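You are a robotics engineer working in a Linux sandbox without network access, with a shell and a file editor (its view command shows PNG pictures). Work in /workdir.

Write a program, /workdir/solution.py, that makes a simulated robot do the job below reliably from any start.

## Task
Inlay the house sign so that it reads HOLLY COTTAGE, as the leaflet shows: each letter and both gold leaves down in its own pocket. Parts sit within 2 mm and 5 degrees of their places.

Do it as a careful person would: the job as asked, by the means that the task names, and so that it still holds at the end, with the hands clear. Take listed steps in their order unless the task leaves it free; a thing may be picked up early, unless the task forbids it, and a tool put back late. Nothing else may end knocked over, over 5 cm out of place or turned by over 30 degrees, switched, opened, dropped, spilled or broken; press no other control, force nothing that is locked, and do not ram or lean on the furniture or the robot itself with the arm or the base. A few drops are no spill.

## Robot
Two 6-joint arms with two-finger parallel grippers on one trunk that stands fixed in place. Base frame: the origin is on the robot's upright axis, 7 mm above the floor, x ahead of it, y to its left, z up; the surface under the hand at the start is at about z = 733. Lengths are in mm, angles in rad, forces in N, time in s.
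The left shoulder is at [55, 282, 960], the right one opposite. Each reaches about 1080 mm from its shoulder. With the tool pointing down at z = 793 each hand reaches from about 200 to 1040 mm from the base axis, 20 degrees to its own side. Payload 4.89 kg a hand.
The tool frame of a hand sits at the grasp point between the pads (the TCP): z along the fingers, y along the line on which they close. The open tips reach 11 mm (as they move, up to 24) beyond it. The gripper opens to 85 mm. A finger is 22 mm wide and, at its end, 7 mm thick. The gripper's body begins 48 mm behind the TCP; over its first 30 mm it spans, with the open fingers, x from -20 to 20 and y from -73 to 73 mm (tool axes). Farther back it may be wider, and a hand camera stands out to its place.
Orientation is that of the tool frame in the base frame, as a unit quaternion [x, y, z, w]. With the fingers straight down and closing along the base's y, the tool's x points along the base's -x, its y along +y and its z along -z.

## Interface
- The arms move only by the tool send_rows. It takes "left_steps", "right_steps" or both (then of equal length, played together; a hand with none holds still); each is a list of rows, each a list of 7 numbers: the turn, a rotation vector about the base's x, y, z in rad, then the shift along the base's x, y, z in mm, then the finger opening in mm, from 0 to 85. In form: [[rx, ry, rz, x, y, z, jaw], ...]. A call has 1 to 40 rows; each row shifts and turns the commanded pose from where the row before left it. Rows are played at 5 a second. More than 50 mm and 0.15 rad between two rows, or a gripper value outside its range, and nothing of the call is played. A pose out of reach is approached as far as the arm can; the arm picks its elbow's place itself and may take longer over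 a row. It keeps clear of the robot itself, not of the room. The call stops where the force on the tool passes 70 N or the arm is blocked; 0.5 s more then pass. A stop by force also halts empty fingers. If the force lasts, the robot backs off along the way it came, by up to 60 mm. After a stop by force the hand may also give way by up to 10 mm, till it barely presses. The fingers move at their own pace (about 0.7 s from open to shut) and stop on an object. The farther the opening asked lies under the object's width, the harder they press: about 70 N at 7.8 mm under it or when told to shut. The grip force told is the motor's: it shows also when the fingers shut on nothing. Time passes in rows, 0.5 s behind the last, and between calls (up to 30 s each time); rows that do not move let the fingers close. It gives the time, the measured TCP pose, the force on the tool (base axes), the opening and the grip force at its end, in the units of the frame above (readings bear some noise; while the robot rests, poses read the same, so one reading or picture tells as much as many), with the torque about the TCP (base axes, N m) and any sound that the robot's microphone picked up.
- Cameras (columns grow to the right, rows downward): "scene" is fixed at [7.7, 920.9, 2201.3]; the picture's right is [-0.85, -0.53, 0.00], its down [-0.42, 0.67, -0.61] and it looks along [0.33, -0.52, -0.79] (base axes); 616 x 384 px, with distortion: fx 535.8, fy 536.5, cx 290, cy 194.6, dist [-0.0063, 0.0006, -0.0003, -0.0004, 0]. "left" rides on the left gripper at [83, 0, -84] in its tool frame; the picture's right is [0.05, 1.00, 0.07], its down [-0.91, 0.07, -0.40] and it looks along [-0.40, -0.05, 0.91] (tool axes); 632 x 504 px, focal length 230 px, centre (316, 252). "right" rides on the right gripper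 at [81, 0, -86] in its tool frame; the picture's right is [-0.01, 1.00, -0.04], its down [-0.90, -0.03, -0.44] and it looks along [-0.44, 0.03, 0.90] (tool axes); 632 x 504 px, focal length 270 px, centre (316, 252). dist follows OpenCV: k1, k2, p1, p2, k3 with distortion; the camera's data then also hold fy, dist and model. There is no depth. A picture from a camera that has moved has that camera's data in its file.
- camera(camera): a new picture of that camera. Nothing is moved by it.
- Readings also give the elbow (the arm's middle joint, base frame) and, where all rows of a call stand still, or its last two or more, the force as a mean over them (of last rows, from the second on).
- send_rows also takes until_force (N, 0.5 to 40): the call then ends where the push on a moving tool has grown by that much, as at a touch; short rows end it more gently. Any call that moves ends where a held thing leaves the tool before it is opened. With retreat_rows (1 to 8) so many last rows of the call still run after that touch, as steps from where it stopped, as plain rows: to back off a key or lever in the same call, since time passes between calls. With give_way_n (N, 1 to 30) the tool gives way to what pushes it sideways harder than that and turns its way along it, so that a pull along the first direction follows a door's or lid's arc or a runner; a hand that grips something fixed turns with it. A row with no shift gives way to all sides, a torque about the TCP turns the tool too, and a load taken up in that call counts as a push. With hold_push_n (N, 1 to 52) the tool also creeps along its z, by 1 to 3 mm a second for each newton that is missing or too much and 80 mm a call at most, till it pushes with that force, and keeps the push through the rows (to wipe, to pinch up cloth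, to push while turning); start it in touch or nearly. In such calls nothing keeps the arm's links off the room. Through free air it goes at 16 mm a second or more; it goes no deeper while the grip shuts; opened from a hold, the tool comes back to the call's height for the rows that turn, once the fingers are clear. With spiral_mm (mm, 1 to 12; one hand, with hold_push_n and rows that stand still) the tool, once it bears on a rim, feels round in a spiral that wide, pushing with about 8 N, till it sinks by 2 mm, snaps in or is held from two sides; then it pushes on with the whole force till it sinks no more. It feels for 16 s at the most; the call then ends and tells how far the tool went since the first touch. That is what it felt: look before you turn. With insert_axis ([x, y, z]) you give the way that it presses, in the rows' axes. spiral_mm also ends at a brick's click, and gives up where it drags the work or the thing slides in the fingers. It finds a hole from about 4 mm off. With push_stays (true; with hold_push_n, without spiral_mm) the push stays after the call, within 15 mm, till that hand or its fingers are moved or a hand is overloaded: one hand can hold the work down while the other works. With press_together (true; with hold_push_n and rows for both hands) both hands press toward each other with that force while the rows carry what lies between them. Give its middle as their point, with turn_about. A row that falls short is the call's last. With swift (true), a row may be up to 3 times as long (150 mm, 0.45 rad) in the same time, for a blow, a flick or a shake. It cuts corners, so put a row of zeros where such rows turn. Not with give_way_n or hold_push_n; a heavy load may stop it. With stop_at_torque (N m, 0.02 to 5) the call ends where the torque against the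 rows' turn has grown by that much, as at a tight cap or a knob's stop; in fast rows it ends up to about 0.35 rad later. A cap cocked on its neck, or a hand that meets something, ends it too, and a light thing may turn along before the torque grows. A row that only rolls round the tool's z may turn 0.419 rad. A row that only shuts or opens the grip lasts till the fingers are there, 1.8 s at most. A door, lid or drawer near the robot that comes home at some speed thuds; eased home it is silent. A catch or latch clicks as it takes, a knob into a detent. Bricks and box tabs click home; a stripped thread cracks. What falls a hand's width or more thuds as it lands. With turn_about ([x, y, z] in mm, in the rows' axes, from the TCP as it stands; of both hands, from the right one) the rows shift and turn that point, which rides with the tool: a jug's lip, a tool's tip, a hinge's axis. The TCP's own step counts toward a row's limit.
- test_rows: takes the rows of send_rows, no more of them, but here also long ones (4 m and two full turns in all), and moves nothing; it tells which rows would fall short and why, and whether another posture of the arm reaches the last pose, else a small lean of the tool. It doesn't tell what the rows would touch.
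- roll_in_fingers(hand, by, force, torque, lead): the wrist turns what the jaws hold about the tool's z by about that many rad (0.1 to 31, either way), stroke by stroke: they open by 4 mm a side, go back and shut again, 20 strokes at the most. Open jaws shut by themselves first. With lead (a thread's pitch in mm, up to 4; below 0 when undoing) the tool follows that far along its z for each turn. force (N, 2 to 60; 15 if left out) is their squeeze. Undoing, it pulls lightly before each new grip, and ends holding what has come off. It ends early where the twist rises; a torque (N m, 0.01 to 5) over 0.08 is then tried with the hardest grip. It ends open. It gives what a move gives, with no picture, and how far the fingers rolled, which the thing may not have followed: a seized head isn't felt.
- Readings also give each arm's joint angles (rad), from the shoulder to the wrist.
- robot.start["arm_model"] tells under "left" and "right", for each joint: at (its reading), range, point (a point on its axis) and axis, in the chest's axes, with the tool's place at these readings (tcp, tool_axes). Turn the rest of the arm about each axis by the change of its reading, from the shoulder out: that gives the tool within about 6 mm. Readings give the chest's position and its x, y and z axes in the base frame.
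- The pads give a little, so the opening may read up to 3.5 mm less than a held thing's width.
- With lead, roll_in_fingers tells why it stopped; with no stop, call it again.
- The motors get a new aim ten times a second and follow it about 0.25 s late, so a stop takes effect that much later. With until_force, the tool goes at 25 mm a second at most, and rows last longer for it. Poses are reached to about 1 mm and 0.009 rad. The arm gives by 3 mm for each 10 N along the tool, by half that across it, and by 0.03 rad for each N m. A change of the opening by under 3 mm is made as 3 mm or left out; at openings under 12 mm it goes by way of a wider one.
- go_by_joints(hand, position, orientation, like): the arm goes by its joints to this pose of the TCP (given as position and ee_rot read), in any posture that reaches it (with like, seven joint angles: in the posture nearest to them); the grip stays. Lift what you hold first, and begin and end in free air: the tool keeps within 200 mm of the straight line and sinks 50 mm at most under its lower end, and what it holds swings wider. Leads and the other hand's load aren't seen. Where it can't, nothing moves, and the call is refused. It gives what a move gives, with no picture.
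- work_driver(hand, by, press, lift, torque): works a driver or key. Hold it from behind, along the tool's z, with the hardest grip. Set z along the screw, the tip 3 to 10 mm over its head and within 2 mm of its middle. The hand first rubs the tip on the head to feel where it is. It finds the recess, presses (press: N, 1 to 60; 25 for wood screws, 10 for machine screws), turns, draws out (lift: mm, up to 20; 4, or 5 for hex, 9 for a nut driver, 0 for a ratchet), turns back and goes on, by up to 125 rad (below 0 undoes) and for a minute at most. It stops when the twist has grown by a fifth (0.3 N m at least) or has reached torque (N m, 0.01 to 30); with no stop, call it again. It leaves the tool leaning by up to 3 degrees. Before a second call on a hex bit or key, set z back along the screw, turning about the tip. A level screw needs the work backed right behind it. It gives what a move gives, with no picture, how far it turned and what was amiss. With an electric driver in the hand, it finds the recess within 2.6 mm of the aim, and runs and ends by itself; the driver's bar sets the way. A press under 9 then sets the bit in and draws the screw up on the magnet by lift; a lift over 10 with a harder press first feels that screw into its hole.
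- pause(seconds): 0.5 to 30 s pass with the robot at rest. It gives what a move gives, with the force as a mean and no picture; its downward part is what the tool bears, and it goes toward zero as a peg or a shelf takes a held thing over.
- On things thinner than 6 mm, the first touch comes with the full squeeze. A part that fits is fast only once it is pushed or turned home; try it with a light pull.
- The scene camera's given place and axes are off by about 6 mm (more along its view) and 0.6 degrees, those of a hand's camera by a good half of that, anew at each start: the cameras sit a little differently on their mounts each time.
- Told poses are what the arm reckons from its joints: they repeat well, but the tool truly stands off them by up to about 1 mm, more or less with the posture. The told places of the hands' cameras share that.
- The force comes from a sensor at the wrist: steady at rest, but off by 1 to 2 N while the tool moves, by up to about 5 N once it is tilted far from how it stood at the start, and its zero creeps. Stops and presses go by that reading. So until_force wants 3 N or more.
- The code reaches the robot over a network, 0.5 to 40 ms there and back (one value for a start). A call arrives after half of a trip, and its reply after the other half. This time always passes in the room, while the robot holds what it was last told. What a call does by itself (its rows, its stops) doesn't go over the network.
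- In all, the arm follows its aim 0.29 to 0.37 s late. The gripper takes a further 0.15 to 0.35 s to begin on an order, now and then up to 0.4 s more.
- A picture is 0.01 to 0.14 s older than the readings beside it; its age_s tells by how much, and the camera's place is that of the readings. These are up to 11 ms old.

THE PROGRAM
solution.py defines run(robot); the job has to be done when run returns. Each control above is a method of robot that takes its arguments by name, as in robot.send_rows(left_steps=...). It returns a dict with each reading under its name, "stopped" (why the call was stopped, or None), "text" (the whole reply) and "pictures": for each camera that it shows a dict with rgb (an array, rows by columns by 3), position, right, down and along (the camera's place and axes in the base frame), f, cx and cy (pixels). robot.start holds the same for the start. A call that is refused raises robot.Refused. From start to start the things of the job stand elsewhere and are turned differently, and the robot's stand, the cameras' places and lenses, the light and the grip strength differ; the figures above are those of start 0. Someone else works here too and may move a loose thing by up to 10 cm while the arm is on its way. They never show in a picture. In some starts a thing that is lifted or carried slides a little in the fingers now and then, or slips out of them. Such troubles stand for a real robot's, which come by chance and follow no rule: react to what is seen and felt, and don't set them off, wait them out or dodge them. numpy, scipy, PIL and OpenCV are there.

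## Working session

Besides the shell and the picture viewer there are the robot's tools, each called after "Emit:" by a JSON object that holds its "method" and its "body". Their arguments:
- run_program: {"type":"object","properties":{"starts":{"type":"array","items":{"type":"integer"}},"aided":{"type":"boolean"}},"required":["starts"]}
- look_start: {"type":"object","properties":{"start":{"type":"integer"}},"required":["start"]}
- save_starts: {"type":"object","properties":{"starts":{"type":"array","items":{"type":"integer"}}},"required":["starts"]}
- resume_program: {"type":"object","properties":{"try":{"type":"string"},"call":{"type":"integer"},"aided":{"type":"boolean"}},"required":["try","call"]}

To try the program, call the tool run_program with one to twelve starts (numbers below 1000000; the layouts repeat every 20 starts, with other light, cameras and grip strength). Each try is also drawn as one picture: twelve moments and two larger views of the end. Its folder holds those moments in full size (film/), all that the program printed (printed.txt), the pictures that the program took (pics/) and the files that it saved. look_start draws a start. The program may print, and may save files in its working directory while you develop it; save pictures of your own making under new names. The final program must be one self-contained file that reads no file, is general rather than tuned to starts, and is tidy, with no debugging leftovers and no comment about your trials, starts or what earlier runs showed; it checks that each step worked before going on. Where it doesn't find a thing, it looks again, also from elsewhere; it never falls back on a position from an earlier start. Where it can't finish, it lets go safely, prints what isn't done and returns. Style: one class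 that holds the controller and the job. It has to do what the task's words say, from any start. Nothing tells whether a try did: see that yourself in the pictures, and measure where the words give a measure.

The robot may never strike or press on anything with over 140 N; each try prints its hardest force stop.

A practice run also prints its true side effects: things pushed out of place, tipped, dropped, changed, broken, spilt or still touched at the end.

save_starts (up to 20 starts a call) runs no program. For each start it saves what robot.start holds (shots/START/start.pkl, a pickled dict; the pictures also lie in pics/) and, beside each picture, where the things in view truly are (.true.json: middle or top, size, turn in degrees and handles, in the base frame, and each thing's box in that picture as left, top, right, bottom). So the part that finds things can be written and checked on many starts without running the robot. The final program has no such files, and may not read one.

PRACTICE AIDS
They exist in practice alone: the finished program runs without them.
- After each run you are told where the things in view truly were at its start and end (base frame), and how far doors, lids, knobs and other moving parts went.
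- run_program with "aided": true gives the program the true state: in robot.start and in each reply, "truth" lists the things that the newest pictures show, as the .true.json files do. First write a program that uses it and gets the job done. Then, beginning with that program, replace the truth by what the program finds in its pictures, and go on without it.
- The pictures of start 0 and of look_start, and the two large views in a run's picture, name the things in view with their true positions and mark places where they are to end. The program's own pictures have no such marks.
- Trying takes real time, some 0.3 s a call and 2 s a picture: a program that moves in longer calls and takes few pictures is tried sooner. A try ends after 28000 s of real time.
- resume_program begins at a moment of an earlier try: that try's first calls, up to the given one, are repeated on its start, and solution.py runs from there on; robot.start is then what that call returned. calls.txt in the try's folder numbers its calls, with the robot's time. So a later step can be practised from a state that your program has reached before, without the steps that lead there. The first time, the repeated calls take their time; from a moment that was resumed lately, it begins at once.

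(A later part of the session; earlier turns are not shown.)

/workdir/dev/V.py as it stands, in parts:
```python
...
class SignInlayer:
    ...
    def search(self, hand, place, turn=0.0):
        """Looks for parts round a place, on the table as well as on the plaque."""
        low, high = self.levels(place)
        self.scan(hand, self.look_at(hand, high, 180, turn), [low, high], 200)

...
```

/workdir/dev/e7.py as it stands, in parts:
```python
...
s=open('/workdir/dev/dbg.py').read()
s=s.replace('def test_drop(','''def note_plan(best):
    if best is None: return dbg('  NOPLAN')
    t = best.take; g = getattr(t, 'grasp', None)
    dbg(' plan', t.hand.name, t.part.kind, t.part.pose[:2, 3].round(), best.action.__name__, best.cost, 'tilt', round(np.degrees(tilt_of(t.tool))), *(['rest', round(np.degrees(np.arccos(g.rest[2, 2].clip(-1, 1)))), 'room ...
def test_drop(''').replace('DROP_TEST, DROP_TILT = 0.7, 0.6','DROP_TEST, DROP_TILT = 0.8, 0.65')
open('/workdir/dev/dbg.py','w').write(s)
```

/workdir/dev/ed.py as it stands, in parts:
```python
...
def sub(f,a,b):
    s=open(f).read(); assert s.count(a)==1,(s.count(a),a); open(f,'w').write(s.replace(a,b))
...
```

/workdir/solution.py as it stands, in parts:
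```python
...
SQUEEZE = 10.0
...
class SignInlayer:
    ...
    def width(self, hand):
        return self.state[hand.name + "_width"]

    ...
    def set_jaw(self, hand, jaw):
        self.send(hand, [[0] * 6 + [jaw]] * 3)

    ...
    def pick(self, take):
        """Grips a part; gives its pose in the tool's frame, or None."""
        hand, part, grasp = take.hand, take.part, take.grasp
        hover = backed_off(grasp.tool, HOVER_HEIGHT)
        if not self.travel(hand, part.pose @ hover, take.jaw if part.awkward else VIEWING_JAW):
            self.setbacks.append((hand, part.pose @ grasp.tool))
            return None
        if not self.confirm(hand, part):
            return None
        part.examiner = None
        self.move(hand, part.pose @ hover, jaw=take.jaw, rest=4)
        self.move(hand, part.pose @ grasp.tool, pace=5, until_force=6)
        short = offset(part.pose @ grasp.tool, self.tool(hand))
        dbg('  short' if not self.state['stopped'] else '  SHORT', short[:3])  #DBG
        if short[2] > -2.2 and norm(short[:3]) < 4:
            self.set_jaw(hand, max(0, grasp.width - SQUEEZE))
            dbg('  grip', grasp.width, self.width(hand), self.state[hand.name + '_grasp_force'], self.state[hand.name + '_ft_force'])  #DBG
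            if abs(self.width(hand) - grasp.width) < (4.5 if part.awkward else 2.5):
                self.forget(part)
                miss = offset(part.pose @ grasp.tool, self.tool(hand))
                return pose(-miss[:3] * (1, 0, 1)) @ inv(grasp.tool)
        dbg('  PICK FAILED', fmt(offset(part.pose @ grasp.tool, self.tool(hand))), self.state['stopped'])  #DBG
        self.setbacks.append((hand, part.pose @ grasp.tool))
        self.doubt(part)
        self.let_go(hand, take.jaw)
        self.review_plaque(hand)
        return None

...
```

```bash
cd /workdir && sed -n 125,190p dev/p2_ctrl.py; cat dev/dbg.py; cat dev/lg.sh dev/mk.sh dev/crop.py
```

```text
            # A leaning wrist that is caught near the robot itself comes free when it is upright.
            dbg('  UNSTICK')  #DBG
            upright = at_height(levelled(hand.aim @ DOWN) @ DOWN, max(height, hand.aim[2, 3]))
            arrived = self.move(hand, upright, *route[1:], target, jaw=jaw, rest=2)
        self.settle(hand)
        return arrived

    def set_jaw(self, hand, jaw):
        self.send(hand, [[0] * 6 + [jaw]] * 3)

    def park(self, hand):
        if not hand.parked:
            tool = flat(hand.base + (300, 130 * hand.side, 40), 0) @ DOWN
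            if self.plaque is None:
                self.move(hand, tool)
            else:
                self.move(hand, raised(hand.aim, np.clip(tool[2, 3] - 100 - hand.aim[2, 3], 0, 60)))
                self.travel(hand, tool)
            hand.parked = True

    def use(self, hand):
        """Makes way for this hand and takes the plaque's height as this arm reckons it."""
        for other in self.hands:
            if other is not hand:
                self.park(other)
        if hand.level is not None:
            self.plaque_pose = at_height(self.plaque_pose, hand.level)

    # ------------------------------------------------------------------------------ the cameras

    def look(self, hand):
        picture = self.robot.camera(camera=hand.name)["pictures"][hand.name]
        tool = told_pose(picture) @ inv(hand.mount)
        return keep(self, hand, make_view(picture, hand.correction, tool, self.width(hand)))  #DBG
        return make_view(picture, hand.correction, tool, self.width(hand))

    def viewpoint(self, hand, target, height, yaw):
        """A safe pose within reach that puts the camera about this high over a target."""
        ahead = hand.mount[0, 3] - 0.14 * height
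        place = target + (ahead * np.cos(yaw), ahead * np.sin(yaw), height + hand.mount[2, 3])
        inward = (hand.base[:2] - place[:2]) / norm(hand.base[:2] - place[:2])
        place[:2] += inward * max(0, 20 - self.reach_left(hand, flat(place, yaw) @ DOWN))
        tools = [flat(place - (back, 0, 0), yaw) @ DOWN for back in range(0, 300, 10)]
        return max(tools, key=lambda tool: min(20, self.leaflet_gap(tool)))

    def look_at(self, hand, target, height, turn=0.0):
        self.use(hand)
        yaw = self.heading(hand, target) + turn
        self.travel(hand, self.viewpoint(hand, target, height, yaw), OPEN)
        return self.look(hand)

    def nearer_hand(self, place):
        return min(self.hands, key=lambda hand: norm(place[:2] - hand.base[:2]))

    # ------------------------------------------------------------------------------ the plaque

    def overviews(self):
        """Pictures of the whole table, first those at hand and then from other places."""
        for hand in self.hands:
            yield make_view(self.robot.start["pictures"][hand.name], tool=hand.aim, jaw=OPEN)
        for aside in (50, 300):
            for hand in self.hands:
                self.use(hand)
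                place = (600, aside * hand.side, ROUGH_TABLE_HEIGHT + 330)
                self.move(hand, flat(place, 0) @ DOWN, rest=2)
                yield self.look(hand)


import pickle, time, traceback
np.set_printoptions(suppress=True, linewidth=200, precision=2)
VIEWS = []
DROP_TEST, DROP_TILT = 0.6, 0.3
LOG = []
FITS = []
JOB = []
def fmt(o): return str(np.r_[o[:3], np.degrees(o[3:])].round(2))
def dbg(*a):
    t = JOB[0].state['time_s'] if JOB else 0
    LOG.append(f'{t:5.0f} ' + ' '.join(f'{x:.2f}' if isinstance(x, (float, np.floating)) else str(x) for x in a))
def keep(job, hand, view):
    view = keep2(job, hand, view)
    if job.state["time_s"] > (2600 if DROP_TEST else 1600) or sum(l.split()[1].isupper() for l in LOG) > (60 if DROP_TEST else 30): raise KeyError("watchdog")
    return view
def keep2(job, hand, view):
    d = dict(vars(view)); d['rgb'] = None; d['hand'] = hand.name; d['plaque_pose'] = job.plaque_pose; d['scale'] = job.plaque and job.plaque.scale
    d['t'] = job.state['time_s']; d['filled'] = job.plaque and [p.filled for p in job.plaque.pockets]
    VIEWS.append(d); view.n = len(VIEWS) - 1
    return view
HUNTS = []
DROPPED = []
RNG = np.random.default_rng()
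def note_hunt(job, views, lost, centre, radius, part):
    HUNTS.append(dict(ids=[v.n for v in views], kind=lost.kind, lost=lost.pose, centre=centre, radius=radius, best=part and (part.pose, part.quality), parts=[(p.kind, p.pose) for p in job.parts + job.inlaid()], table=job.table_height()))
    other = [f.quality for f in FITS if part and norm(middle_of(f) - middle_of(part)) > 20]
    dbg('  hunt', len(HUNTS) - 1, lost.kind, radius, [v.n for v in views], part and (middle_of(part) - (0, 0, job.table_height())).round(1), part and 'tilt %.0f' % np.degrees(np.arccos(part.pose[2, 2].clip(-1, 1))), part and part.quality, 'elsewhere', max(other, default=0.0))
def note_plan(best):
    if best is None: return dbg('  NOPLAN')
    t = best.take; g = getattr(t, 'grasp', None)
    dbg(' plan', t.hand.name, t.part.kind, t.part.pose[:2, 3].round(), best.action.__name__, best.cost, 'tilt', round(np.degrees(tilt_of(t.tool))), *(['rest', round(np.degrees(np.arccos(g.rest[2, 2].clip(-1, 1)))), 'room', round(t.jaw - g.width), 'g', round(g.cost, 1)] if g else []))
def test_drop(job, take, grip, pocket):
    if not DROP_TEST or any(p is pocket for p in DROPPED): return False
    DROPPED.append(pocket)
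    if RNG.random() > DROP_TEST: return False
    hand = take.hand
    rim = apply(job.plaque_pose, along_outline(job.plaque.rings, 5, 0)[0])
    for _ in range(200):
        u = RNG.random()
        near = job.ledges[norm(job.ledges - job.plaque_pose[:3, 3], axis=1) < 280]
        if u > 0.55 and len(near): p = near[RNG.integers(len(near))]; p = p + 18 * (job.plaque_pose[:3, 3] - p) / norm(job.plaque_pose[:3, 3] - p) + RNG.normal(0, 8, 3)
        elif u < 0.3 or not job.inlaid(): p = rim[RNG.integers(len(rim))] + RNG.normal(0, 7, 3)
        else: p = job.inlaid()[RNG.integers(len(job.inlaid()))].pose[:3, 3] + RNG.normal(0, 22, 3)
        tool = flat((p[0], p[1], job.plaque_pose[2, 3] + 68), RNG.uniform(-3.14, 3.14)) @ DOWN @ pose(turn=np.r_[RNG.uniform(-DROP_TILT, DROP_TILT, 2), 0])
        if job.strain(hand, tool) < 20 and job.leaflet_gap(tool) > 25 and job.reach_left(hand, levelled(tool @ DOWN) @ DOWN) > 25: break
    job.travel(hand, tool)
    job.set_jaw(hand, take.grasp.width + 25)
    dbg('  testdrop', pocket.kind, tool[:3, 3], np.degrees(tilt_of(tool)))
    job.lose(hand, take.part, grip)
    return True
def run(robot):
    job = SignInlayer(robot); JOB[:] = [job]; t0 = time.time(); c0 = time.process_time()
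    try:
        job.work()
    except Exception:
        dbg('CRASH', traceback.format_exc()); print(traceback.format_exc()[-300:])
    finally:
        open('log.txt', 'w').write('\n'.join(LOG) + '\n')
        pickle.dump(dict(views=VIEWS, hunts=HUNTS, bare=np.packbits(job.bare), leaflet=job.leaflet and vars(job.leaflet), wood={h.name: h.wood for h in job.hands}, table={h.name: h.table for h in job.hands}, plaque_pose=job.plaque_pose, scale=job.plaque and job.plaque.scale), open('log.pkl', 'wb'))
        print(' '.join(l.split()[0]+':'+l.split()[1] for l in LOG if l.split()[1].isupper() and l.split()[1]!='PARTS'))
        print('sim', job.state['time_s'], 'real', round(time.time() - t0), 'cpu', round(time.process_time() - c0), 'pics', len(VIEWS))
#!/bin/sh
grep -v "  over\|  short\|  touch\|  push\|  plaque\|resync\|calib" /workdir/runs/$1/log.txt | awk -v a=$2 -v b=$3 '$1>=a && $1<=b' | sed 's/\[\([0-9]*\), [0-9, ]*\]/v\1/; s/stopped in row/row/; s/(\(left\|right\) hand): //; s/  */ /g' | cut -c1-${4:-150}
#!/bin/sh
# mk.sh        -> debug build ;  mk.sh final -> clean build
cd /workdir
cat dev/p0_head.py dev/p1_vision.py dev/p2_ctrl.py dev/p3_job.py dev/dbg.py > dev/V.py
if [ "$1" = final ]; then cat dev/p0_head.py dev/p1_vision.py dev/p2_ctrl.py dev/p3_job.py | grep -v '#DBG' > solution.py; else cp dev/V.py solution.py; fi
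python3 -c "import ast;ast.parse(open('/workdir/solution.py').read())"
from L import *
# crop.py RUN half k  id:x,y,z ...
R=load(sys.argv[1]); half=int(sys.argv[2]); k=float(sys.argv[3]); tiles=[]
for a in sys.argv[4:]:
    i,p=a.split(':'); v=R.view(int(i)); p=np.array(p.split(','),float)
    if len(p)==2: p=np.r_[p,v.plaque_pose[2,3]]
    c=project(v,p)
    img=cv2.resize(cv2.getRectSubPix(v.rgb.astype(np.uint8),(2*half,2*half),(float(c[0]),float(c[1]))),None,fx=k,fy=k,interpolation=cv2.INTER_CUBIC)
    cv2.putText(img,i,(4,14),0,.5,(255,0,0)); tiles.append(img)
save('a.png',sheet(tiles,min(4,len(tiles))))
```

```bash
cd /workdir && sed -n 1,440p dev/p1_vision.py
```

```text
# ---------------------------------------------------------------------------------- geometry

def pose(place=(0, 0, 0), turn=(0, 0, 0)):
    result = np.eye(4)
    result[:3, :3] = cv2.Rodrigues(np.array(turn, float))[0]
    result[:3, 3] = place
    return result


def flat(place, yaw):
    return pose(place, (0, 0, yaw))


def apply(frame, points):
    return np.asarray(points) @ frame[:3, :3].T + frame[:3, 3]


def raised(frame, height):
    return pose((0, 0, height)) @ frame


def backed_off(tool, way):
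    return tool @ pose((0, 0, -way))


def at_height(frame, z):
    return raised(frame, z - frame[2, 3])


def levelled(frame):
    return flat(frame[:3, 3], yaw_of(frame))


def yaw_of(frame):
    return np.arctan2(frame[1, 0] - frame[0, 1], frame[0, 0] + frame[1, 1])


def tilt_of(frame):
    return np.arccos(min(1.0, abs(frame[2, 2])))


def wrap(angle):
    return (angle + np.pi) % (2 * np.pi) - np.pi


def offset(a, b):
    """Shift and turn that lead from pose a to pose b, in the axes of a."""
    step = inv(a) @ b
    return np.r_[step[:3, 3], Rotation.from_matrix(step[:3, :3]).as_rotvec()]


def distance(a, b):
    return norm(a[:2, 3] - b[:2, 3])


def cheapest(options):
    return min(options, key=lambda option: option.cost, default=None)


def in_space(xy, z=0.0):
    return np.concatenate([xy, np.full(xy.shape[:-1] + (1,), z)], -1)


def grid(low, high, step):
    return np.stack(np.meshgrid(np.arange(low[0], high[0] + step / 2, step),
                                np.arange(low[1], high[1] + step / 2, step)), -1)


def sides(ring):
    """Directions, lengths and outward normals of a polygon's sides."""
    along = np.roll(ring, -1, 0) - ring
    length = norm(along, axis=1)
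    along = along / length[:, None]
    return along, length, np.c_[along[:, 1], -along[:, 0]]


def widened(ring, by):
    after = sides(ring)[2]
    before = np.roll(after, 1, 0)
    return ring + by * (after + before) / (1 + (after * before).sum(1))[:, None]


def along_outline(rings, step, trim=1.0):
    """Evenly spaced points of an outline with their normals, leaving out sharp corners."""
    points, normals = [], []
    for ring in rings:
        along, length, outward = sides(ring)
        run = np.r_[0, np.cumsum(length)]
        at = np.linspace(0, run[-1], int(run[-1] / step), endpoint=False) + step / 2
        sharp = (along * np.roll(along, 1, 0)).sum(1) < 0.75
        at = at[(abs(at[:, None] - run[np.r_[sharp, sharp[0]]]) >= trim).all(1)]
        side = np.searchsorted(run, at) - 1
        points.append(ring[side] + along[side] * (at - run[side])[:, None])
        normals.append(outward[side])
    return in_space(np.concatenate(points)), in_space(np.concatenate(normals))


def filled(rings, shape):
    """Mask of polygons that are given in pixels."""
    rings = [np.round(np.clip(ring, -1e4, 1e4) * 16).astype(np.int32) for ring in rings]
    return cv2.fillPoly(np.zeros(shape, np.uint8), rings, 1, shift=4)


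def part_shape(kind, scale, mirrored=False):
    rings = [np.array([pair.split(",") for pair in ring.split()], float) * scale
             for ring in OUTLINES[kind].split("|")]
    if mirrored:
        rings = [ring[::-1] * (-1, 1) for ring in rings]
    points, normals = along_outline(rings, 1.0)
    solid = filled([(ring + 30) * 2 for ring in rings], (121, 121))
    face, area = (grid((-30, -30), (30, 30), 1.5)[mask[::3, ::3] > 0]
                  for mask in (cv2.erode(solid, np.ones((11, 11))), solid))
    thickness = PART_THICKNESS * scale
    body = np.vstack([in_space(area, z) for z in np.linspace(0, -thickness, 9)])
    return SimpleNamespace(kind=kind, scale=scale, mirrored=mirrored, thickness=thickness,
                           rings=rings, solid=solid, points=points, normals=normals, body=body,
                           rim=along_outline(rings[:1], 0.5, 0)[0], face=in_space(face))


def back_of(shape):
    """The frame of a part's back in the frame of its face."""
    return pose((0, 0, -shape.thickness), (0, np.pi, 0))


def covers(shape, points):
    """Which points of a two-dimensional array lie within a part's outline."""
    return sample(shape.solid, (points[..., :2] + 30) * 2) > 0


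def plaque_shape(scale):
    x = np.linspace(171.9, -171.9, 61)
    line = np.vstack([[(-171.9, -87.17), (171.9, -87.17)], np.c_[x, 86.96 - 8.037e-4 * x * x]])
    pockets = []
    for kind, x, y, degrees in LAYOUT:
        place = flat((x * scale, y * scale, 0), np.radians(degrees))
        shape = part_shape(kind, scale)
        rings = [apply(place, in_space(widened(ring, POCKET_PLAY * scale)))[:, :2]
                 for ring in shape.rings]
        pockets.append(SimpleNamespace(kind=kind, pose=place, shape=shape, rings=rings,
                                       filled=False))
    return SimpleNamespace(scale=scale, pockets=pockets, line=along_outline([line * scale], 3, 6),
                           rings=[widened(line, PLAQUE_MARGIN) * scale],
                           thickness=PLAQUE_THICKNESS * scale,
                           edges=along_outline([r for p in pockets for r in p.rings], 2, 1.5))


def tip_length(jaw):
    """How far the fingertips reach beyond the TCP at this opening."""
    return np.sqrt(57.15 ** 2 - (jaw / 2 - 5.5) ** 2) - 32.4


def laid_down(shape, tool, tilt):
    """Pose of a held part on a table at the origin, with its face tilted by so much from up."""
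    hanging = DOWN @ inv(tool)
    axis = np.cross(hanging[:3, 2], (0, 0, 1))
    turn = (np.arctan2(norm(axis), hanging[2, 2]) - tilt) * axis / (norm(axis) + 1e-9)
    attitude = pose(turn=turn) @ hanging
    body = apply(attitude, shape.body)
    return pose(-np.r_[body[:, :2].mean(0), body[:, 2].min()]) @ attitude


def both_ways(shape, tips, stance, width, cost, tilt):
    """A grasp with the camera on either side; stance leads from the fingertips up the fingers."""
    tools = [tips @ stance @ pose((0, 0, tip_length(width))) @ way
             for way in (DOWN, DOWN @ HALF_TURN)]
    rest = laid_down(shape, tools[0], tilt)
    return [SimpleNamespace(tool=tool, tips=tips, width=width, cost=cost, rest=rest)
            for tool in tools]


def rim_grasps(shape, depth, leans, surcharge=0, from_back=False, tilt=0):
    """The ways to hold a part by its rim, each with the tool's pose in the part's frame."""
    grasps = []
    for degrees, shift, cost in GRASPS[shape.kind]:
        line = flat((0, 0, 0), np.radians(degrees)) @ pose((shift * shape.scale, 0, 0))
        if from_back:
            line = line @ back_of(shape)
        rim = apply(inv(line), shape.rim)
        between = rim[abs(rim[:, 0]) < FINGER_WIDTH / 2, 1]
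        width = np.ptp(between)
        tips = line @ pose((0, between.min() + width / 2, -depth))
        for lean in np.radians(leans):
            corner = FINGER_WIDTH / 2 * np.sin(lean)
            stance = pose((-corner, 0, abs(corner)), (0, lean, 0))
            # A leaning finger reaches down with one corner only and may miss the widest place.
            x, y, z = apply(inv(stance), in_space(rim[:, :2], depth)).T
            missed = min(4, width - np.ptp(y[(abs(x) < FINGER_WIDTH / 2) & (z > 2.5)]))
            grasps += both_ways(shape, tips, stance, width,
                                cost + surcharge + 18 * abs(lean) + 5 * missed, tilt)
    return grasps


def face_grasps(shape):
    """The ways to hold a part by its two faces, from where it can be tipped over face up."""
    grasps = []
    for angle in np.radians(np.arange(0, 360, 7.5)):
        line = flat((0, 0, -shape.thickness / 2), angle) @ pose(turn=(np.pi / 2, 0, 0))
        across, _, up = apply(inv(line), shape.body).T
        level = max(up.max() - 14, up.min() + 17)
        shifts = np.arange(-20, 21)
        share = (abs(across[up > level, None] - shifts) < FINGER_WIDTH / 2 - 2).sum(0) / len(up)
        best = np.argmax(share - 0.001 * abs(shifts - across.mean()))
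        # A part that is set down on one corner sags out of the fingers as they open.
        sag = abs(up[across > across.mean()].min() - up[across < across.mean()].min())
        grasps += both_ways(shape, line @ pose((shifts[best], 0, level)), np.eye(4),
                            shape.thickness, 4 + 2 * sag + 1 / (share[best] + 0.01), TIPPING_TILT)
    return grasps


def inlaying_grasps(shape):
    """Grasps that leave the lower part free to go into the pocket."""
    return rim_grasps(shape, shape.thickness - POCKET_DEPTH * shape.scale - TIPS_OVER_PLAQUE, LEANS)


def righting_grasps(shape):
    """Grasps for a part in any attitude: a part on its face is first stood on its edge."""
    return (rim_grasps(shape, shape.thickness / 2, LEANS) + rim_grasps(shape, 3.5, [0], 16)
            + rim_grasps(shape, shape.thickness - 3.5, (55, -55), 3, from_back=True, tilt=1.68)
            + face_grasps(shape))


def pinch_grasps(part):
    """Makeshift grasps from straight above and across any direction, for a hemmed-in part."""
    body = apply(part.pose, part.shape.body)
    top = np.r_[body[:, :2].mean(0), body[:, 2].max()]
    grasps = []
    for yaw, depth, shift in product(np.radians(np.arange(0, 180, 15)), (11, 4), (0, 7, -7)):
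        line = flat(top, yaw) @ pose((shift, 0, -depth))
        across, along, up = apply(inv(line), body).T
        between = along[(up > 0) & (abs(across) < FINGER_WIDTH / 2)]
        if len(between):
            width = np.ptp(between) + 1
            tips = inv(part.pose) @ line @ pose((0, (between.min() + between.max()) / 2, 0))
            grasps += both_ways(part.shape, tips, np.eye(4), width,
                                55 + width / 4 - depth + abs(shift) / 2,
                                np.arccos(np.clip(part.pose[2, 2], -1, 1)))
    return grasps


def slid_out(tool):
    """Where a hand that lies on its side goes to let a part tip over off its lower finger."""
    return pose(in_space(-44 * abs(tool[2, 1]) * tool[:2, 2])) @ tool


def finger_points(jaw):
    """Points on the fingers and their links at this opening, in the tool's frame."""
    back, out = np.transpose(FINGER_PROFILE)
    across = np.linspace(-1, 1, 7) * (FINGER_WIDTH / 2 + 1.5)
    return np.vstack([np.c_[np.full(len(out), x), side * (jaw / 2 + out), tip_length(jaw) - back]
                      for x in across for side in (1, -1)])


def free_play(tool, width, heights):
    """How far each finger can open from this width before one of them meets the relief."""
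    if tool[2, 2] > -0.53:
        return 0
    fingers = apply(tool, [finger_points(width + 2 * play) for play in range(15)])
    return np.cumprod((fingers[..., 2] > heights(fingers) + 1).all(1)).sum() - 1


def finger_room(place, grasp, obstacles):
    """The play that the more hemmed-in finger has beside a part at this place."""
    near = apply(inv(place @ grasp.tips), obstacles)
    in_line = (abs(near[:, 0]) < FINGER_WIDTH / 2 + 1.5) & (near[:, 2] > -1.5)
    beside = abs(near[in_line, 1]) - grasp.width / 2
    return np.min(beside[beside > -1], initial=np.inf) - FINGER_THICKNESS


# ---------------------------------------------------------------------------------- pictures

def told_pose(picture):
    result = pose(picture["position"])
    axes = np.stack([picture["right"], picture["down"], picture["along"]], 1)
    result[:3, :3] = Rotation.from_matrix(axes).as_matrix()
    return result


def make_view(picture, correction=np.eye(4), tool=None, jaw=0.0):
    told = told_pose(picture)
    return SimpleNamespace(rgb=picture["rgb"].astype(np.float32), told=told, tool=tool, jaw=jaw,
                           pose=told @ correction, f=picture["f"],
                           centre=np.array([picture["cx"], picture["cy"]]) - 0.5)


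def project(view, points):
    seen = (points - view.pose[:3, 3]) @ view.pose[:3, :3]
    return seen[..., :2] / np.maximum(seen[..., 2:], 1) * view.f + view.centre


def unproject(view, pixels, z):
    rays = in_space((pixels - view.centre) / view.f, 1.0) @ view.pose[:3, :3].T
    return view.pose[:3, 3] + rays * ((z - view.pose[2, 3]) / np.minimum(rays[..., 2:], -1e-3))


def sample(image, pixels):
    return cv2.remap(image, pixels.astype(np.float32), None, cv2.INTER_LINEAR,
                     borderMode=cv2.BORDER_REPLICATE)


def hues(colours):
    """Logarithms of red and of blue over green."""
    colours = np.log(colours + 3)
    return colours[..., ::2] - colours[..., 1:2]


def hue_at(view, points):
    return np.median(hues(sample(view.rgb, project(view, points)[None])[0]), 0)


def suits(kind, hue, gloss=0.0):
    """Whether hues, counted from that of the wood in the pockets, are those of such a part."""
    low, high = GOLD if kind == LEAF else CREAM
    return ((low < hue) & (hue - (0, gloss) < high)).all(-1)


def along_sight(view, frame, rise):
    """Shifts a frame along the line of sight till it has risen by so much."""
    ray = frame[:3, 3] - view.pose[:3, 3]
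    return pose(ray * rise / ray[2]) @ frame


def reconciled(view, point, other, other_point):
    """A view shifted by up to 2 mm, so that its line of sight to a point meets that of another."""
    across = np.cross(point - view.pose[:3, 3], other_point - other.pose[:3, 3])
    across /= norm(across)
    view = copy(view)
    view.pose = pose(across * np.clip(across @ (other_point - point), -2, 2)) @ view.pose
    return view


def in_sight(view, points):
    """Which points are inside the picture and not behind the camera's own gripper."""
    pixels = project(view, points)
    free = ((pixels > 4) & (pixels < np.array(view.rgb.shape[1::-1]) - 5)).all(-1)
    if view.tool is None:
        return free
    eye = apply(inv(view.tool), view.pose[:3, 3])
    rays = apply(inv(view.tool), points) - eye
    for x in (13, 0, -13):
        share = (x - eye[0]) / np.minimum(rays[..., 0], -1e-6)
        aside = abs(eye[1] + share * rays[..., 1]) - view.jaw / 2
        behind = tip_length(view.jaw) - eye[2] - share * rays[..., 2]
        finger = (behind > -2) & (aside > -2.5) & (aside < 10 + 0.5 * behind)
        free &= ~((share < 1) & (finger | (behind > 38)))
    return free


def silhouettes(view, parts, margin):
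    """Mask of the pixels that these parts may cover."""
    mask = np.zeros(view.rgb.shape[:2], np.uint8)
    for part in parts:
        top = in_space(part.shape.rings[0])
        corners = apply(part.pose, np.vstack([top, top - (0, 0, part.shape.thickness)]))
        hull = cv2.convexHull(project(view, corners).astype(np.float32))[:, 0]
        mask |= filled([hull], mask.shape)
    return cv2.dilate(mask, np.ones((2 * margin + 1,) * 2, np.uint8))


def tangents(normals):
    return np.cross((0, 0, 1), normals)


def cross_sections(view, frame, points, directions, steps):
    """Pixels and picture normals of points on edges, and the colours across the edges."""
    pixels = project(view, apply(frame, points))
    along = project(view, apply(frame, points + 0.1 * directions)) - pixels
    along /= norm(along, axis=1)[:, None] + 1e-12
    across = np.c_[-along[:, 1], along[:, 0]]
    line = pixels[:, None] + across[:, None] * steps[:, None]
    colours = sum(sample(view.rgb, line + along[:, None] * k) for k in (-0.8, 0, 0.8)) / 3
    return pixels, across, colours


def slope(sections):
    return 2 * gaussian_filter1d(sections, 1.2, axis=1, order=1, mode="nearest")


def nearest_peaks(response, steps, reach, ample):
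    """Place and weight of the clear peak nearest to the middle of each cross section."""
    response = np.maximum(response, 0)
    peak = (response >= np.roll(response, 1, 1)) & (response > np.roll(response, -1, 1))
    weight = (peak & (abs(steps) <= reach)) * response / (response + ample)
    best = (weight * np.exp(-0.5 * (steps / reach) ** 2)).argmax(1).clip(1, len(steps) - 2)
    rows = np.arange(len(best))
    a, b, c = (response[rows, best + k] for k in (-1, 0, 1))
    place = steps[best] + np.clip(0.25 * (a - c) / np.minimum(a - 2 * b + c, -1e-9), -1, 1)
    return place, weight[rows, best]


def align(frame, sightings, prior, spread, tolerance, swell=1e-3):
    """Moves a frame till its outline points lie on the edges found for them.

    A sighting is (view, points, edge pixels, edge normals, weights).  The frame is held to the
    prior pose within spread; the whole outline may look wider or thinner by about swell pixels.
    """
    spread = np.r_[spread, swell] * 2
    grown = 0.0
    for _ in range(3):
        slopes, misses = [], []
        for view, points, edges, across, _ in sightings:
            to_camera = inv(view.pose) @ frame
            seen = apply(to_camera, points)
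            depth = np.maximum(seen[:, 2:], 1)
            ray = seen[:, :2] / depth
            pull = np.c_[across, -(across * ray).sum(1)] * view.f / depth @ to_camera[:3, :3]
            slopes.append(np.c_[pull, np.cross(points, pull), np.ones(len(points))])
            misses.append(((ray * view.f + view.centre - edges) * across).sum(1) + grown)
        miss = np.concatenate(misses)
        weight = np.concatenate([s[4] for s in sightings]) / (1 + (miss / tolerance) ** 2)
        system = np.vstack([np.vstack(slopes) * weight[:, None], np.diag(1 / spread)])
        wanted = np.r_[miss * weight, np.r_[offset(prior, frame), grown] / spread]
        step = -np.linalg.solve(system.T @ system, system.T @ wanted)
        frame, grown = frame @ pose(step[:3], step[3:6]), grown + step[6]
    return frame, miss


# ---------------------------------------------------------------------------------- the plaque

def fit_plaque(view, plaque, guess, spread, reaches=(6, 4, 2.5, 1.5), covered=()):
    """Pose of the plaque from its gold line and open pockets, and the share of them found."""
    cover = silhouettes(view, covered, 4)

    def usable(points, normals):
        world = apply(frame, points)
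        keep = in_sight(view, world) & (sample(cover, project(view, world)[None])[0] == 0)
        return points[keep], normals[keep]

    frame = guess
    for reach in reaches:
        steps = np.arange(-reach - 3, reach + 3.1, 0.5)
        (line, outward), (rims, normals) = usable(*plaque.line), usable(*plaque.edges)
        if len(line) < 10:
            return guess, 0.0
        half, along = outward * GOLD_LINE_WIDTH * plaque.scale / 2, tangents(outward)
        pixels, across, middle = cross_sections(view, frame, line, along, steps)
        rise, fall = (slope(cross_sections(view, frame, line + side, along, steps)[2][..., 0])
                      for side in (-half, half))
        ridge = np.sqrt(rise.clip(0) * (-fall).clip(0)) / (middle[..., 0].mean(1)[:, None] + 10)
```

```bash
cd /workdir && sed -n 440,870p dev/p1_vision.py
```

```text
        ridge = np.sqrt(rise.clip(0) * (-fall).clip(0)) / (middle[..., 0].mean(1)[:, None] + 10)
        place, weight = nearest_peaks(ridge, steps, reach, 0.1)
        sightings = [(view, line, pixels + across * place[:, None], across, weight)]
        if len(rims):
            pixels, across, colours = cross_sections(view, frame, rims, tangents(normals), steps)
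            red, green = colours[..., 0], colours[..., 1]
            wood = np.percentile(green / (red + 1), 25)
            paint = (green - wood * red) / (green.mean(1)[:, None] + 10)
            place, weight = nearest_peaks(slope(paint), steps, reach, 0.05)
            sightings.append((view, rims, pixels + across * place[:, None], across, 0.6 * weight))
        frame, miss = align(frame, sightings, guess, spread, 0.45 * reach)
    found = (abs(miss) < 0.8) & (np.concatenate([s[4] for s in sightings]) > 0.2)
    return frame, found.mean()


def find_plaque(view, z, scales):
    """Searches a whole picture for the plaque near height z: (quality, pose, scale)."""
    step, half = 4.0, 54
    ground = in_space(grid((100, -750), (1250, 750), step), z)

    def pattern(image):
        return cv2.GaussianBlur(image, (0, 0), 0.8) - cv2.GaussianBlur(image, (0, 0), 4)

    colours = sample(cv2.GaussianBlur(view.rgb, (0, 0), 0.8), project(view, ground))
    green = (colours[..., 1] - colours[..., 0]) / (colours[..., 1] + colours[..., 0] + 30)
    picture = (np.tanh(pattern(green) / 0.04) * in_sight(view, ground)).astype(np.float32)
    matches = []
    for scale in scales:
        plaque = plaque_shape(scale)
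        rings = plaque.rings + [ring for pocket in plaque.pockets for ring in pocket.rings]
        for yaw in np.radians(np.arange(0, 360, 4)):
            turn = flat((0, 0, 0), yaw)[:2, :2]
            mask = filled([ring @ turn.T / step + half for ring in rings], (2 * half + 1,) * 2)
            template = pattern(mask.astype(np.float32))
            _, score, _, (x, y) = cv2.minMaxLoc(cv2.matchTemplate(picture, template, cv2.TM_CCORR))
            matches.append((score / norm(template), flat(ground[y + half, x + half], yaw), plaque))
    fits = []
    for _, guess, plaque in sorted(matches, key=lambda match: -match[0])[:3]:
        frame, quality = fit_plaque(view, plaque, guess, (50, 50, 50, 0.01, 0.01, 1),
                                    (9, 6, 6, 4, 2.5, 1.5))
        fits.append((quality, frame, plaque.scale))
    return max(fits, key=lambda fit: fit[0])


def adjust_camera(sightings, guess, level=None):
    """Makes sightings of the plaque agree with each other and with its felt height.

    Gives the correction of the camera's told pose, the plaque's pose, the factor on its size,
    and the misfit that is left, as a multiple of the usual scatter.
    """
    def misses(x):
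        rows = [x[:6] / (3, 3, 6, 0.007, 0.007, 0.007), [(x[8] - (level or x[8])) / 0.05]]
        for told, seen in filter(None, sightings):
            resized = pose(seen[:3, 3] * (x[10] - 1)) @ seen
            rows.append(offset(flat(x[6:9], x[9]), told @ pose(x[:3], x[3:6]) @ resized)
                        / (0.2, 0.2, 0.2, 0.001, 0.001, 0.001))
        return np.concatenate(rows)

    fit = least_squares(misses, np.r_[np.zeros(6), guess[:3, 3], yaw_of(guess), 1], x_scale="jac")
    x = fit.x
    return pose(x[:3], x[3:6]), flat(x[6:9], x[9]), x[10], np.sqrt(np.mean(fit.fun ** 2))


# ---------------------------------------------------------------------------------- the parts

def unhidden(shape, eye, points):
    """Which points on a part's surface the part itself doesn't hide from an eye in its frame."""
    rays = (eye - points) / norm(eye - points, axis=1)[:, None]
    passed = points + rays * np.arange(2.5, 50, 2.5)[:, None, None]
    between_faces = abs(passed[..., 2] + shape.thickness / 2) < shape.thickness / 2
    return ~(covers(shape, passed) & between_faces).any(0)


def all_edges(shape, eye):
    """Points and directions of all edges of a part that show from an eye in its frame."""
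    points = [shape.points, shape.points - (0, 0, shape.thickness)]
    directions = [tangents(shape.normals)] * 2
    for ring in shape.rings:
        along, _, outward = sides(ring)
        facing = ((eye[:2] - ring) * outward).sum(1) > 0
        sharp = (along * np.roll(along, 1, 0)).sum(1) < 0.75
        corners = ring[sharp | (facing != np.roll(facing, 1))]
        for z in np.arange(1, shape.thickness - 1):
            points.append(in_space(corners, -z))
            directions.append(in_space(0 * corners, 1.0))
    points, directions = np.vstack(points), np.vstack(directions)
    showing = unhidden(shape, eye, points)
    return points[showing], directions[showing]


def clear_edges(view, shape, frame, state):
    """Points and directions of the edges to go by for a part that is lying, held or tumbled."""
    eye = apply(inv(frame), view.pose[:3, 3])
    if state == "tumbled":
        return all_edges(shape, eye)
    top, base, along = shape.points, shape.points - (0, 0, shape.thickness), tangents(shape.normals)
    pixels, across, _ = cross_sections(view, frame, top, along, np.zeros(1))
    wall = ((project(view, apply(frame, base)) - pixels) * across).sum(1)
    # A side wall that shows as a thin strip blurs both of its edges.
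    clear = (wall < 0.3) | (wall > 3.5)
    low = (wall > 3.5) & (state == "held" and unhidden(shape, eye, base))
    return np.vstack([top[clear], base[low]]), np.vstack([along[clear], along[low]])


def fit_part(views, shape, guess, spread, reaches=(4, 3, 2, 1.5), state="lying"):
    """Fits a part's outline to one or more pictures."""
    frame = guess
    for reach in reaches:
        steps = np.arange(-reach - 3, reach + 3.1, 0.5)
        sightings = []
        for view in views:
            points, directions = clear_edges(view, shape, frame, state)
            pixels, across, colours = cross_sections(view, frame, points, directions, steps)
            keep = in_sight(view, apply(frame, points)) | (state == "held")
            bright = colours.mean(2).max(1)[:, None] + 10
            place, weight = nearest_peaks(norm(slope(colours), axis=2) / bright, steps, reach, 0.1)
            edges = pixels + across * place[:, None]
            sightings.append((view, points[keep], edges[keep], across[keep], weight[keep]))
        frame, miss = align(frame, sightings, guess, spread, 0.35 * reach,
                            swell=1e-3 if state == "tumbled" else 0.15)
    weight = np.concatenate([s[4] for s in sightings])
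    found = np.exp(-0.5 * (miss / 0.5) ** 2) * np.minimum(1, weight / 0.35)
    quality = found.sum() / max(len(found), 0.5 * len(views) * len(shape.points))
    return SimpleNamespace(kind=shape.kind, shape=shape, pose=frame, quality=quality, views=views,
                           examiner=None, awkward=state == "tumbled")


def fit_held_part(view, shape, expected):
    """Fits the part between the fingers, which may have slid along the pads."""
    fits = [fit_part([view], shape, expected, IN_PLANE, (3, 2, 1.5), "held")]
    for ahead, down in product(np.arange(-10, 10.1, 2), (0, 3, 6)):
        guess = pose(ahead * view.tool[:3, 0] * (1, 1, 0) - (0, 0, down)) @ expected
        fit = fit_part([view], shape, guess, IN_PLANE, (3, 2, 1.5), "held")
        moved = norm(project(view, fit.pose[:3, 3]) - project(view, fits[0].pose[:3, 3])) > 2
        if moved and fit.quality > fits[0].quality + 0.1:
            fits.append(fit)
    return max(fits, key=lambda fit: fit.quality)


def splat(places, values):
    """Spreads values at places, given in mm, over a template."""
    at = places[:, :2] / TEMPLATE_STEP + TEMPLATE_HALF
    columns, lines = (np.clip(1 - abs(at[:, k, None] - np.arange(2 * TEMPLATE_HALF + 1)), 0, 1)
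                      for k in (0, 1))
    return (lines.T * values) @ columns


def edge_template(points, directions, blank):
    """A pattern that asks for edges at some points and for none at others."""
    angle = 2 * np.arctan2(directions[:, 1], directions[:, 0])
    layers = [splat(points, -wave(angle) / len(points)) for wave in (np.cos, np.sin)]
    return np.ravel(layers + [splat(blank, -0.6 / max(1, len(blank)))]).astype(np.float32)


def edge_field(colours):
    """Direction, as cosine and sine of twice the angle, and presence of edges in a picture."""
    top = np.log(colours + 25)
    gx, gy = cv2.Scharr(top, -1, 1, 0) / 32, cv2.Scharr(top, -1, 0, 1) / 32
    xx, yy, xy = (gx * gx).sum(2), (gy * gy).sum(2), (gx * gy).sum(2)
    return np.stack([layer / (xx + yy + faint ** 2)
                     for layer, faint in ((xx - yy, 0.05), (2 * xy, 0.05), (xx + yy, 0.08))])


def template_matches(view, surface, patterns, least, most):
    """Compares patterns with a picture that is laid on a grid of points.

    Gives, for each of the best places, the score of each pattern and the point where it is reached.
    """
    pixels_per_step = TEMPLATE_STEP * view.f / (view.pose[2, 3] - surface[..., 2].mean())
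    smooth = cv2.GaussianBlur(view.rgb, (0, 0), max(0.5, 0.3 * pixels_per_step))
    visible = in_sight(view, surface)
    field = edge_field(sample(smooth, project(view, surface))) * visible
    middle = (len(surface) - 1) / 2
    inner = norm(np.indices(visible.shape) - middle, axis=0) < middle - TEMPLATE_HALF - 1
    cells = np.argwhere(visible & inner & (cv2.blur(field[2], (25, 25)) > 0.07))
    windows = sliding_window_view(field, (3,) + (2 * TEMPLATE_HALF + 1,) * 2)[0]

    def scores_at(chunk):
        patches = windows[chunk[:, 0] - TEMPLATE_HALF, chunk[:, 1] - TEMPLATE_HALF]
        return patches.reshape(len(chunk), -1) @ patterns.T

    best = np.zeros(visible.shape, np.float32)
    for first in range(0, len(cells), 2000):
        chunk = cells[first:first + 2000]
        best[chunk[:, 0], chunk[:, 1]] = scores_at(chunk).max(1)
    peaks = np.argwhere((best == maximum_filter(best, 7)) & (best > least))
    for peak in sorted(peaks, key=lambda cell: -best[tuple(cell)])[:most]:
        near = cells[abs(cells - peak).max(1) <= 3]
        scores = scores_at(near)
        yield scores.max(0), surface[tuple(near[scores.argmax(0)].T)]


def part_templates(shapes):
    """Edge patterns of all shapes lying flat at all turns, as rows of one matrix."""
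    rows, labels = [], []
    for shape in shapes:
        for yaw in np.radians(np.arange(0, 180 if shape.kind == "O" else 360, 7.5)):
            rows.append(edge_template(*(apply(flat((0, 0, 0), yaw), vectors) for vectors in
                                        (shape.points, tangents(shape.normals), shape.face))))
            labels.append((shape, yaw))
    return np.array(rows), labels


def find_parts(view, templates, centre, radius):
    """Fits of all that looks like a flat part within a radius of a point and about as high."""
    patterns, labels = templates
    extent = radius + TEMPLATE_HALF * TEMPLATE_STEP
    ground = in_space(grid(centre[:2] - extent, centre[:2] + extent, TEMPLATE_STEP), centre[2])
    reach = 1.5 + TEMPLATE_STEP * view.f // (view.pose[2, 3] - centre[2])
    fits = []
    for scores, places in template_matches(view, ground, patterns, 0.27, 70):
        tried = []
        for index in np.argsort(-scores)[:12]:
            shape, yaw = labels[index]
            if scores[index] < 0.8 * scores.max() or len(tried) == 4:
                break
            if any(shape is other and abs(wrap(yaw - turn)) < 0.5 for other, turn in tried):
                continue
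            tried.append((shape, yaw))
            fit = fit_part([view], shape, flat(places[index], yaw), LYING, (reach, 2, 1.5, 1.5))
            fit.match = scores[index]
            fits.append(fit)
    return [fit for fit in fits if fit.quality > 0.8]


def attitude_templates(shape):
    """Edge patterns of a part seen from above in all attitudes, and the attitudes."""
    rows, attitudes = [], []
    for polar in np.radians(np.arange(0, 181, 15)):
        for azimuth in np.linspace(0, 2 * np.pi, 1 + int(25 * np.sin(polar)), endpoint=False):
            tipped = (pose(turn=polar * flat((0, 0, 0), azimuth)[:3, 0])
                      @ pose((0, 0, shape.thickness / 2)))
            points, directions = all_edges(shape, apply(inv(tipped), (0, 0, 220)))
            for yaw in np.radians(np.arange(0, 360, 10)):
                attitude = flat((0, 0, 0), yaw) @ tipped
                rows.append(edge_template(apply(attitude, points),
                                          directions @ attitude[:3, :3].T, points[:0]))
                attitudes.append(attitude)
    return np.array(rows), attitudes


def evidence(view, kind, wood):
    """For each pixel, the direction of an edge there and whether it has the part's colour."""
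    smooth = cv2.GaussianBlur(view.rgb, (0, 0), 1.0)
    return np.dstack([*edge_field(smooth)[:2], suits(kind, hues(smooth) - wood, gloss=0.5)])


def support(view, shape, frame, shifts):
    """How well a picture bears out a part's edges, and its colour, at these shifts of its pose."""
    points, directions = all_edges(shape, apply(inv(frame), view.pose[:3, 3]))
    x, y = cross_sections(view, frame, points, directions, np.zeros(1))[1].T
    edges, inside = (sample(view.evidence, project(view, apply(frame, group) + shifts[:, None]))
                     for group in (points, shape.body[::19]))
    seen = in_sight(view, frame[:3, 3] + shifts)
    return seen * np.stack([(edges[..., 0] * (x * x - y * y) + edges[..., 1] * 2 * x * y).mean(1),
                            inside[..., 2].mean(1) - 1])


def has_room(bodies, heights):
    """Which of these sets of points don't reach deep into the relief."""
    return (bodies[..., 2] < heights(bodies) - 6).mean(1) < 0.1


def attitude_guesses(view, others, shape, templates, centre, radius, heights):
    """Poses that one picture suggests near a point, rated and set at a distance by the others."""
    def facing(direction, start):
        return pose(turn=Rotation.align_vectors([direction], [start[:3, 2]])[0].as_rotvec()) @ start

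    patterns, attitudes = templates
    eye = view.pose[:3, 3]
    axes = facing(eye - centre, np.eye(4))
    extent = radius + TEMPLATE_HALF * TEMPLATE_STEP
    # On a stereographic grid each part shows as it does to a camera that is aimed straight at it.
    chart = grid((-extent, -extent), (extent, extent), TEMPLATE_STEP) / norm(eye - centre)
    rays = apply(axes, np.dstack([chart, (chart ** 2).sum(-1) / 4 - 1]))
    ground = eye + rays * (centre[2] - eye[2]) / np.minimum(rays[..., 2:], -0.05)
    for scores, places in template_matches(view, ground, patterns, 0.2, 150):
        for index in np.argsort(-scores)[:12]:
            ray = (eye - places[index]) / (eye[2] - centre[2])
            frame = pose(places[index]) @ facing(ray, axes) @ attitudes[index]
            shifts = np.arange(-28, 28.1, 2)[:, None] * ray
            shifts = shifts[has_room(apply(frame, shape.body[::19]) + shifts[:, None], heights)]
            if len(shifts):
                rating = sum(support(other, shape, frame, shifts) for other in [view, *others])
                rating = (1, 0.6) @ rating
                yield rating.max(), pose(shifts[rating.argmax()]) @ frame


def find_tumbled(views, lost, centre, radius, wood, heights):
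    """The best fit of a lost part in any attitude near a point; the first picture is from above."""
    def best_fits(sources, place, within):
        guesses = [guess for view in sources for guess in attitude_guesses(
            view, [other for other in views if other is not view], shape, templates, place, within,
            heights)]
        for _, guess in sorted(guesses, key=lambda guess: -guess[0])[:30]:
            fit = fit_part(views, shape, guess, COCKED, (5, 4, 3, 2, 1.5), "tumbled")
            if has_room(apply(fit.pose, shape.body[None, ::19]), heights):
                fit.quality += 0.5 * np.mean([support(view, shape, fit.pose, np.zeros((1, 3)))[1]
                                              for view in views])
                yield fit

    shape = lost.shape
    templates = attitude_templates(shape)
    for view in views:
        view.evidence = evidence(view, shape.kind, wood)
    fits, places = list(best_fits(views[:1], centre, radius)), []
    for fit in sorted(fits, key=lambda fit: -fit.quality):
        place = middle_of(fit)
        if len(places) < 3 and all(norm(place - other) > 25 for other in places):
            places.append(place)
            fits += best_fits(views[1:], place, 18)
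    FITS[:] = sorted(fits, key=lambda fit: -fit.quality)  #DBG
    # Of the attitudes that look alike, the one nearest to the last known is the most likely.
    return max(fits, key=lambda fit: fit.quality - 0.01 * norm(offset(lost.pose, fit.pose)[3:]),
               default=None)


def middle_of(part):
    return apply(part.pose, (0, 0, -part.shape.thickness / 2))


def relief(centre, floor, plaque_rim, plaque_top, solids):
    """Height of the scene near a point, as a function of a two-dimensional array of points."""
    half = 250
    corner = centre[:2] - half
    heights = np.full((2 * half, 2 * half), floor, np.float32)
    heights[filled([plaque_rim - corner], heights.shape) > 0] = plaque_top
    x, y = np.clip(np.round(solids[:, :2] - corner), 0, 2 * half - 1).astype(int).T
    np.maximum.at(heights, (y, x), solids[:, 2])
    heights = cv2.dilate(heights, np.ones((3, 3)))
    return lambda points: sample(heights, points[..., :2] - corner)


def overlap(a, b):
    """Whether two fits claim the same space, so that only one of them can be a part."""
    if not 14 < distance(a.pose, b.pose) < 50:
        return distance(a.pose, b.pose) < 50
    face = apply(inv(a.pose) @ b.pose, b.shape.face)
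    hull = cv2.convexHull(a.shape.rings[0].astype(np.float32))[:, 0]
    inside = sample(filled([(hull + 30) * 2], a.shape.solid.shape), (face[None, :, :2] + 30) * 2)
    return inside.mean() > 0.2


def distinct(fits):
    """The best of each group of fits that claim the same space."""
    parts = []
    for fit in sorted(fits, key=lambda fit: -fit.quality - 0.5 * fit.match):
        if not any(overlap(part, fit) for part in parts):
            parts.append(fit)
    return parts


# ---------------------------------------------------------------------------------- the table

def table_colour(view, plaque_rim, z):
    """Logarithm of the table's colour round the plaque, or None if it isn't in view."""
    ring = np.vstack([along_outline([widened(plaque_rim, by)], 5)[0] for by in (30, 45)])
    ring = (ring + (0, 0, z))[in_sight(view, ring + (0, 0, z))]
    if len(ring) < 100:
        return None
    colours = np.log(sample(view.rgb, project(view, ring)[None])[0] + 10)
    low, high = np.percentile(colours.sum(1), (45, 75))
    return np.median(colours[(colours.sum(1) >= low) & (colours.sum(1) <= high)], 0)


def bare_table(view, ground, colour):
    """Mask over a grid on the table of where a picture shows it bare."""
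    top = np.log(sample(cv2.GaussianBlur(view.rgb, (0, 0), 1.2), project(view, ground)) + 10)
    light = (top - colour).mean(2)
    tint = cv2.blur(top - colour - light[..., None], (3, 3))
    rough = abs(top - cv2.GaussianBlur(top, (0, 0), 2)).max(2)
    return (abs(light) < 0.6) & (abs(tint).max(2) < 0.12) & (rough < 0.06)


def find_ledges(view, ground, known):
    """The points of a grid that lie on a tray's raised edge: light beside its wide, dark floor."""
    pixels = project(view, ground)
    free = in_sight(view, ground) & (sample(silhouettes(view, known, 2), pixels) == 0)
    free = cv2.erode(free.astype(np.uint8), None) > 0
    light = np.log(sample(view.rgb, pixels)[..., :2].mean(2) + 10)
    disc = cv2.getStructuringElement(cv2.MORPH_ELLIPSE, (15, 15))
    floor = cv2.morphologyEx(np.where(free, light, 9), cv2.MORPH_CLOSE, disc)
    return ground[free & (light > cv2.erode(floor, disc) + 0.4)]


def triangulate(views):
    """Points in space of the features that two of these pictures have in common."""
    sift, matcher = cv2.SIFT_create(contrastThreshold=0.025), cv2.BFMatcher()
    features, points = [], []
    for view in views:
        keys, looks = sift.detectAndCompute(view.rgb[..., 0].astype(np.uint8), None)
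        if len(keys) > 10:
            pixels = np.array([key.pt for key in keys])
            rays = in_space((pixels - view.centre) / view.f, 1.0) @ view.pose[:3, :3].T
            features.append((view.pose[:3, 3], rays / norm(rays, axis=1)[:, None], looks))
    for (eye, rays, looks), (other_eye, other_rays, other_looks) in combinations(features, 2):
        pairs = np.array([(match.queryIdx, match.trainIdx, match.distance < 280)
                          for best in matcher.knnMatch(looks, other_looks, 2) for match in best])
        a, b, base = rays[pairs[:, 0]], other_rays[pairs[:, 1]], other_eye - eye
        cosine = (a * b).sum(1)
        depth = (a @ base - cosine * (b @ base)) / (1.000001 - cosine ** 2)
        met = eye + a * depth[:, None]
        miss = norm(np.cross(met - other_eye, b), axis=1)
        points.append(met[(pairs[:, 2] > 0) & (miss < 2.5) & (cosine < 0.99) & (depth > 100)])
    return np.vstack(points + [np.zeros((0, 3))])


def find_leaflet(views, table_height):
    """The leaning leaflet's print: the middle of its foot, x leading away, and half its width."""
    points = triangulate(views) - (0, 0, table_height)
    points = points[(points[:, 2] > 40) & (points[:, 2] < LEAFLET_HEIGHT) & (points[:, 0] > 400)]
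    best, yaw = np.zeros(len(points), bool), 0
    for turn in np.radians(np.arange(-60, 60, 1)):
        depth = points @ (np.cos(turn), np.sin(turn), -LEAFLET_LEAN)
        counts, edges = np.histogram(depth, np.arange(0, 1400, 2))
        on_sheet = abs(depth - edges[gaussian_filter1d(counts * 1.0, 2).argmax()]) < 7
        if on_sheet.sum() > best.sum():
            best, yaw = on_sheet, turn
    if best.sum() < 40:
        return None
    behind, aside, up = apply(flat((0, 0, 0), -yaw), points[best]).T
    right, left = np.sort(aside)[[2, -3]]
    foot = (np.median(behind - LEAFLET_LEAN * up), (left + right) / 2, table_height)
    return SimpleNamespace(pose=flat((0, 0, 0), yaw) @ pose(foot), half=(left - right) / 2)


def leaflet_gaps(leaflet, points, border):
    """How far points are from the leaflet, taken to be wider than its print by a border."""
    behind, aside, up = apply(inv(leaflet.pose), points).T
    before = (LEAFLET_LEAN * up - behind) / np.hypot(1, LEAFLET_LEAN)
    return np.max([before, abs(aside) - leaflet.half - border, up - LEAFLET_HEIGHT], 0)
```

```bash
cd /workdir && grep -ih ' short' runs/021_*/log.txt | python3 -c "
import sys,re,numpy as np
v=[];s=[]
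for l in sys.stdin:
    m=re.search(r'(short|SHORT)\s*\[(.*?)\]',l)
    if m: v.append([float(x) for x in m.group(2).split()]); s.append(m.group(1)=='SHORT')
v=np.array(v); s=np.array(s)
print(len(v), s.sum())
print(np.percentile(v[~s],[0,1,5,50,95,99,100],axis=0))
print(v[s])
"; ls runs | tail -30
```

```text
183 1
[[-2.08   -2.1    -1.35  ]
 [-1.3399 -1.5285 -1.3238]
 [-1.0595 -0.995  -0.9585]
 [-0.085  -0.025   0.09  ]
 [ 0.889   1.1775  0.8485]
 [ 1.3576  1.6633  1.1899]
 [ 2.22    2.12    1.48  ]]
[[-0.01 -0.36 -0.83]]
015_start104
015_start107
015_start109
015_start112
016_start115
016_start116
016_start118
016_start122
017_start122
018_start122
019_start200
019_start203
019_start205
019_start206
019_start210
019_start211
019_start213
019_start217
020_start122
020_start141
020_start144
020_start147
020_start148
020_start151
021_start144
021_start147
021_start161
021_start169
021_start172
021_start175
```

```bash
cd /workdir/dev && cat ed.py && python3 - <<'EOF'
from ed import *
sub(J, """            self.set_jaw(hand, max(0, grasp.width - SQUEEZE))
""", """            # A tumbled part may turn between the pads till it lies flat against them.
            turning, slack = (3.0, 4.5) if part.awkward else (0.0, 2.5)
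            self.set_jaw(hand, max(0, grasp.width - turning - SQUEEZE))
""")
sub(J, """            if abs(self.width(hand) - grasp.width) < (4.5 if part.awkward else 2.5):
""", """            if -slack - turning < self.width(hand) - grasp.width < slack:
""")
EOF
sed -i 's/^DROP_TEST, DROP_TILT = 0.6, 0.3/DROP_TEST, DROP_TILT = 0.0, 0.3/' dbg.py; cd .. && sh dev/mk.sh && grep -n "^DROP_TEST" solution.py && grep -n "turning" solution.py
```

```text
H,Vi,C,J=['/workdir/dev/'+n for n in ('p0_head.py','p1_vision.py','p2_ctrl.py','p3_job.py')]
def sub(f,a,b):
    s=open(f).read(); assert s.count(a)==1,(s.count(a),a); open(f,'w').write(s.replace(a,b))
def between(f,a,b,new):
    s=open(f).read(); i=s.index(a); j=s.index(b,i+1) if b else len(s); open(f,'w').write(s[:i]+new+s[j:])
1924:DROP_TEST, DROP_TILT = 0.0, 0.3
1673:            turning, slack = (3.0, 4.5) if part.awkward else (0.0, 2.5)
1674:            self.set_jaw(hand, max(0, grasp.width - turning - SQUEEZE))
1676:            if -slack - turning < self.width(hand) - grasp.width < slack:
```

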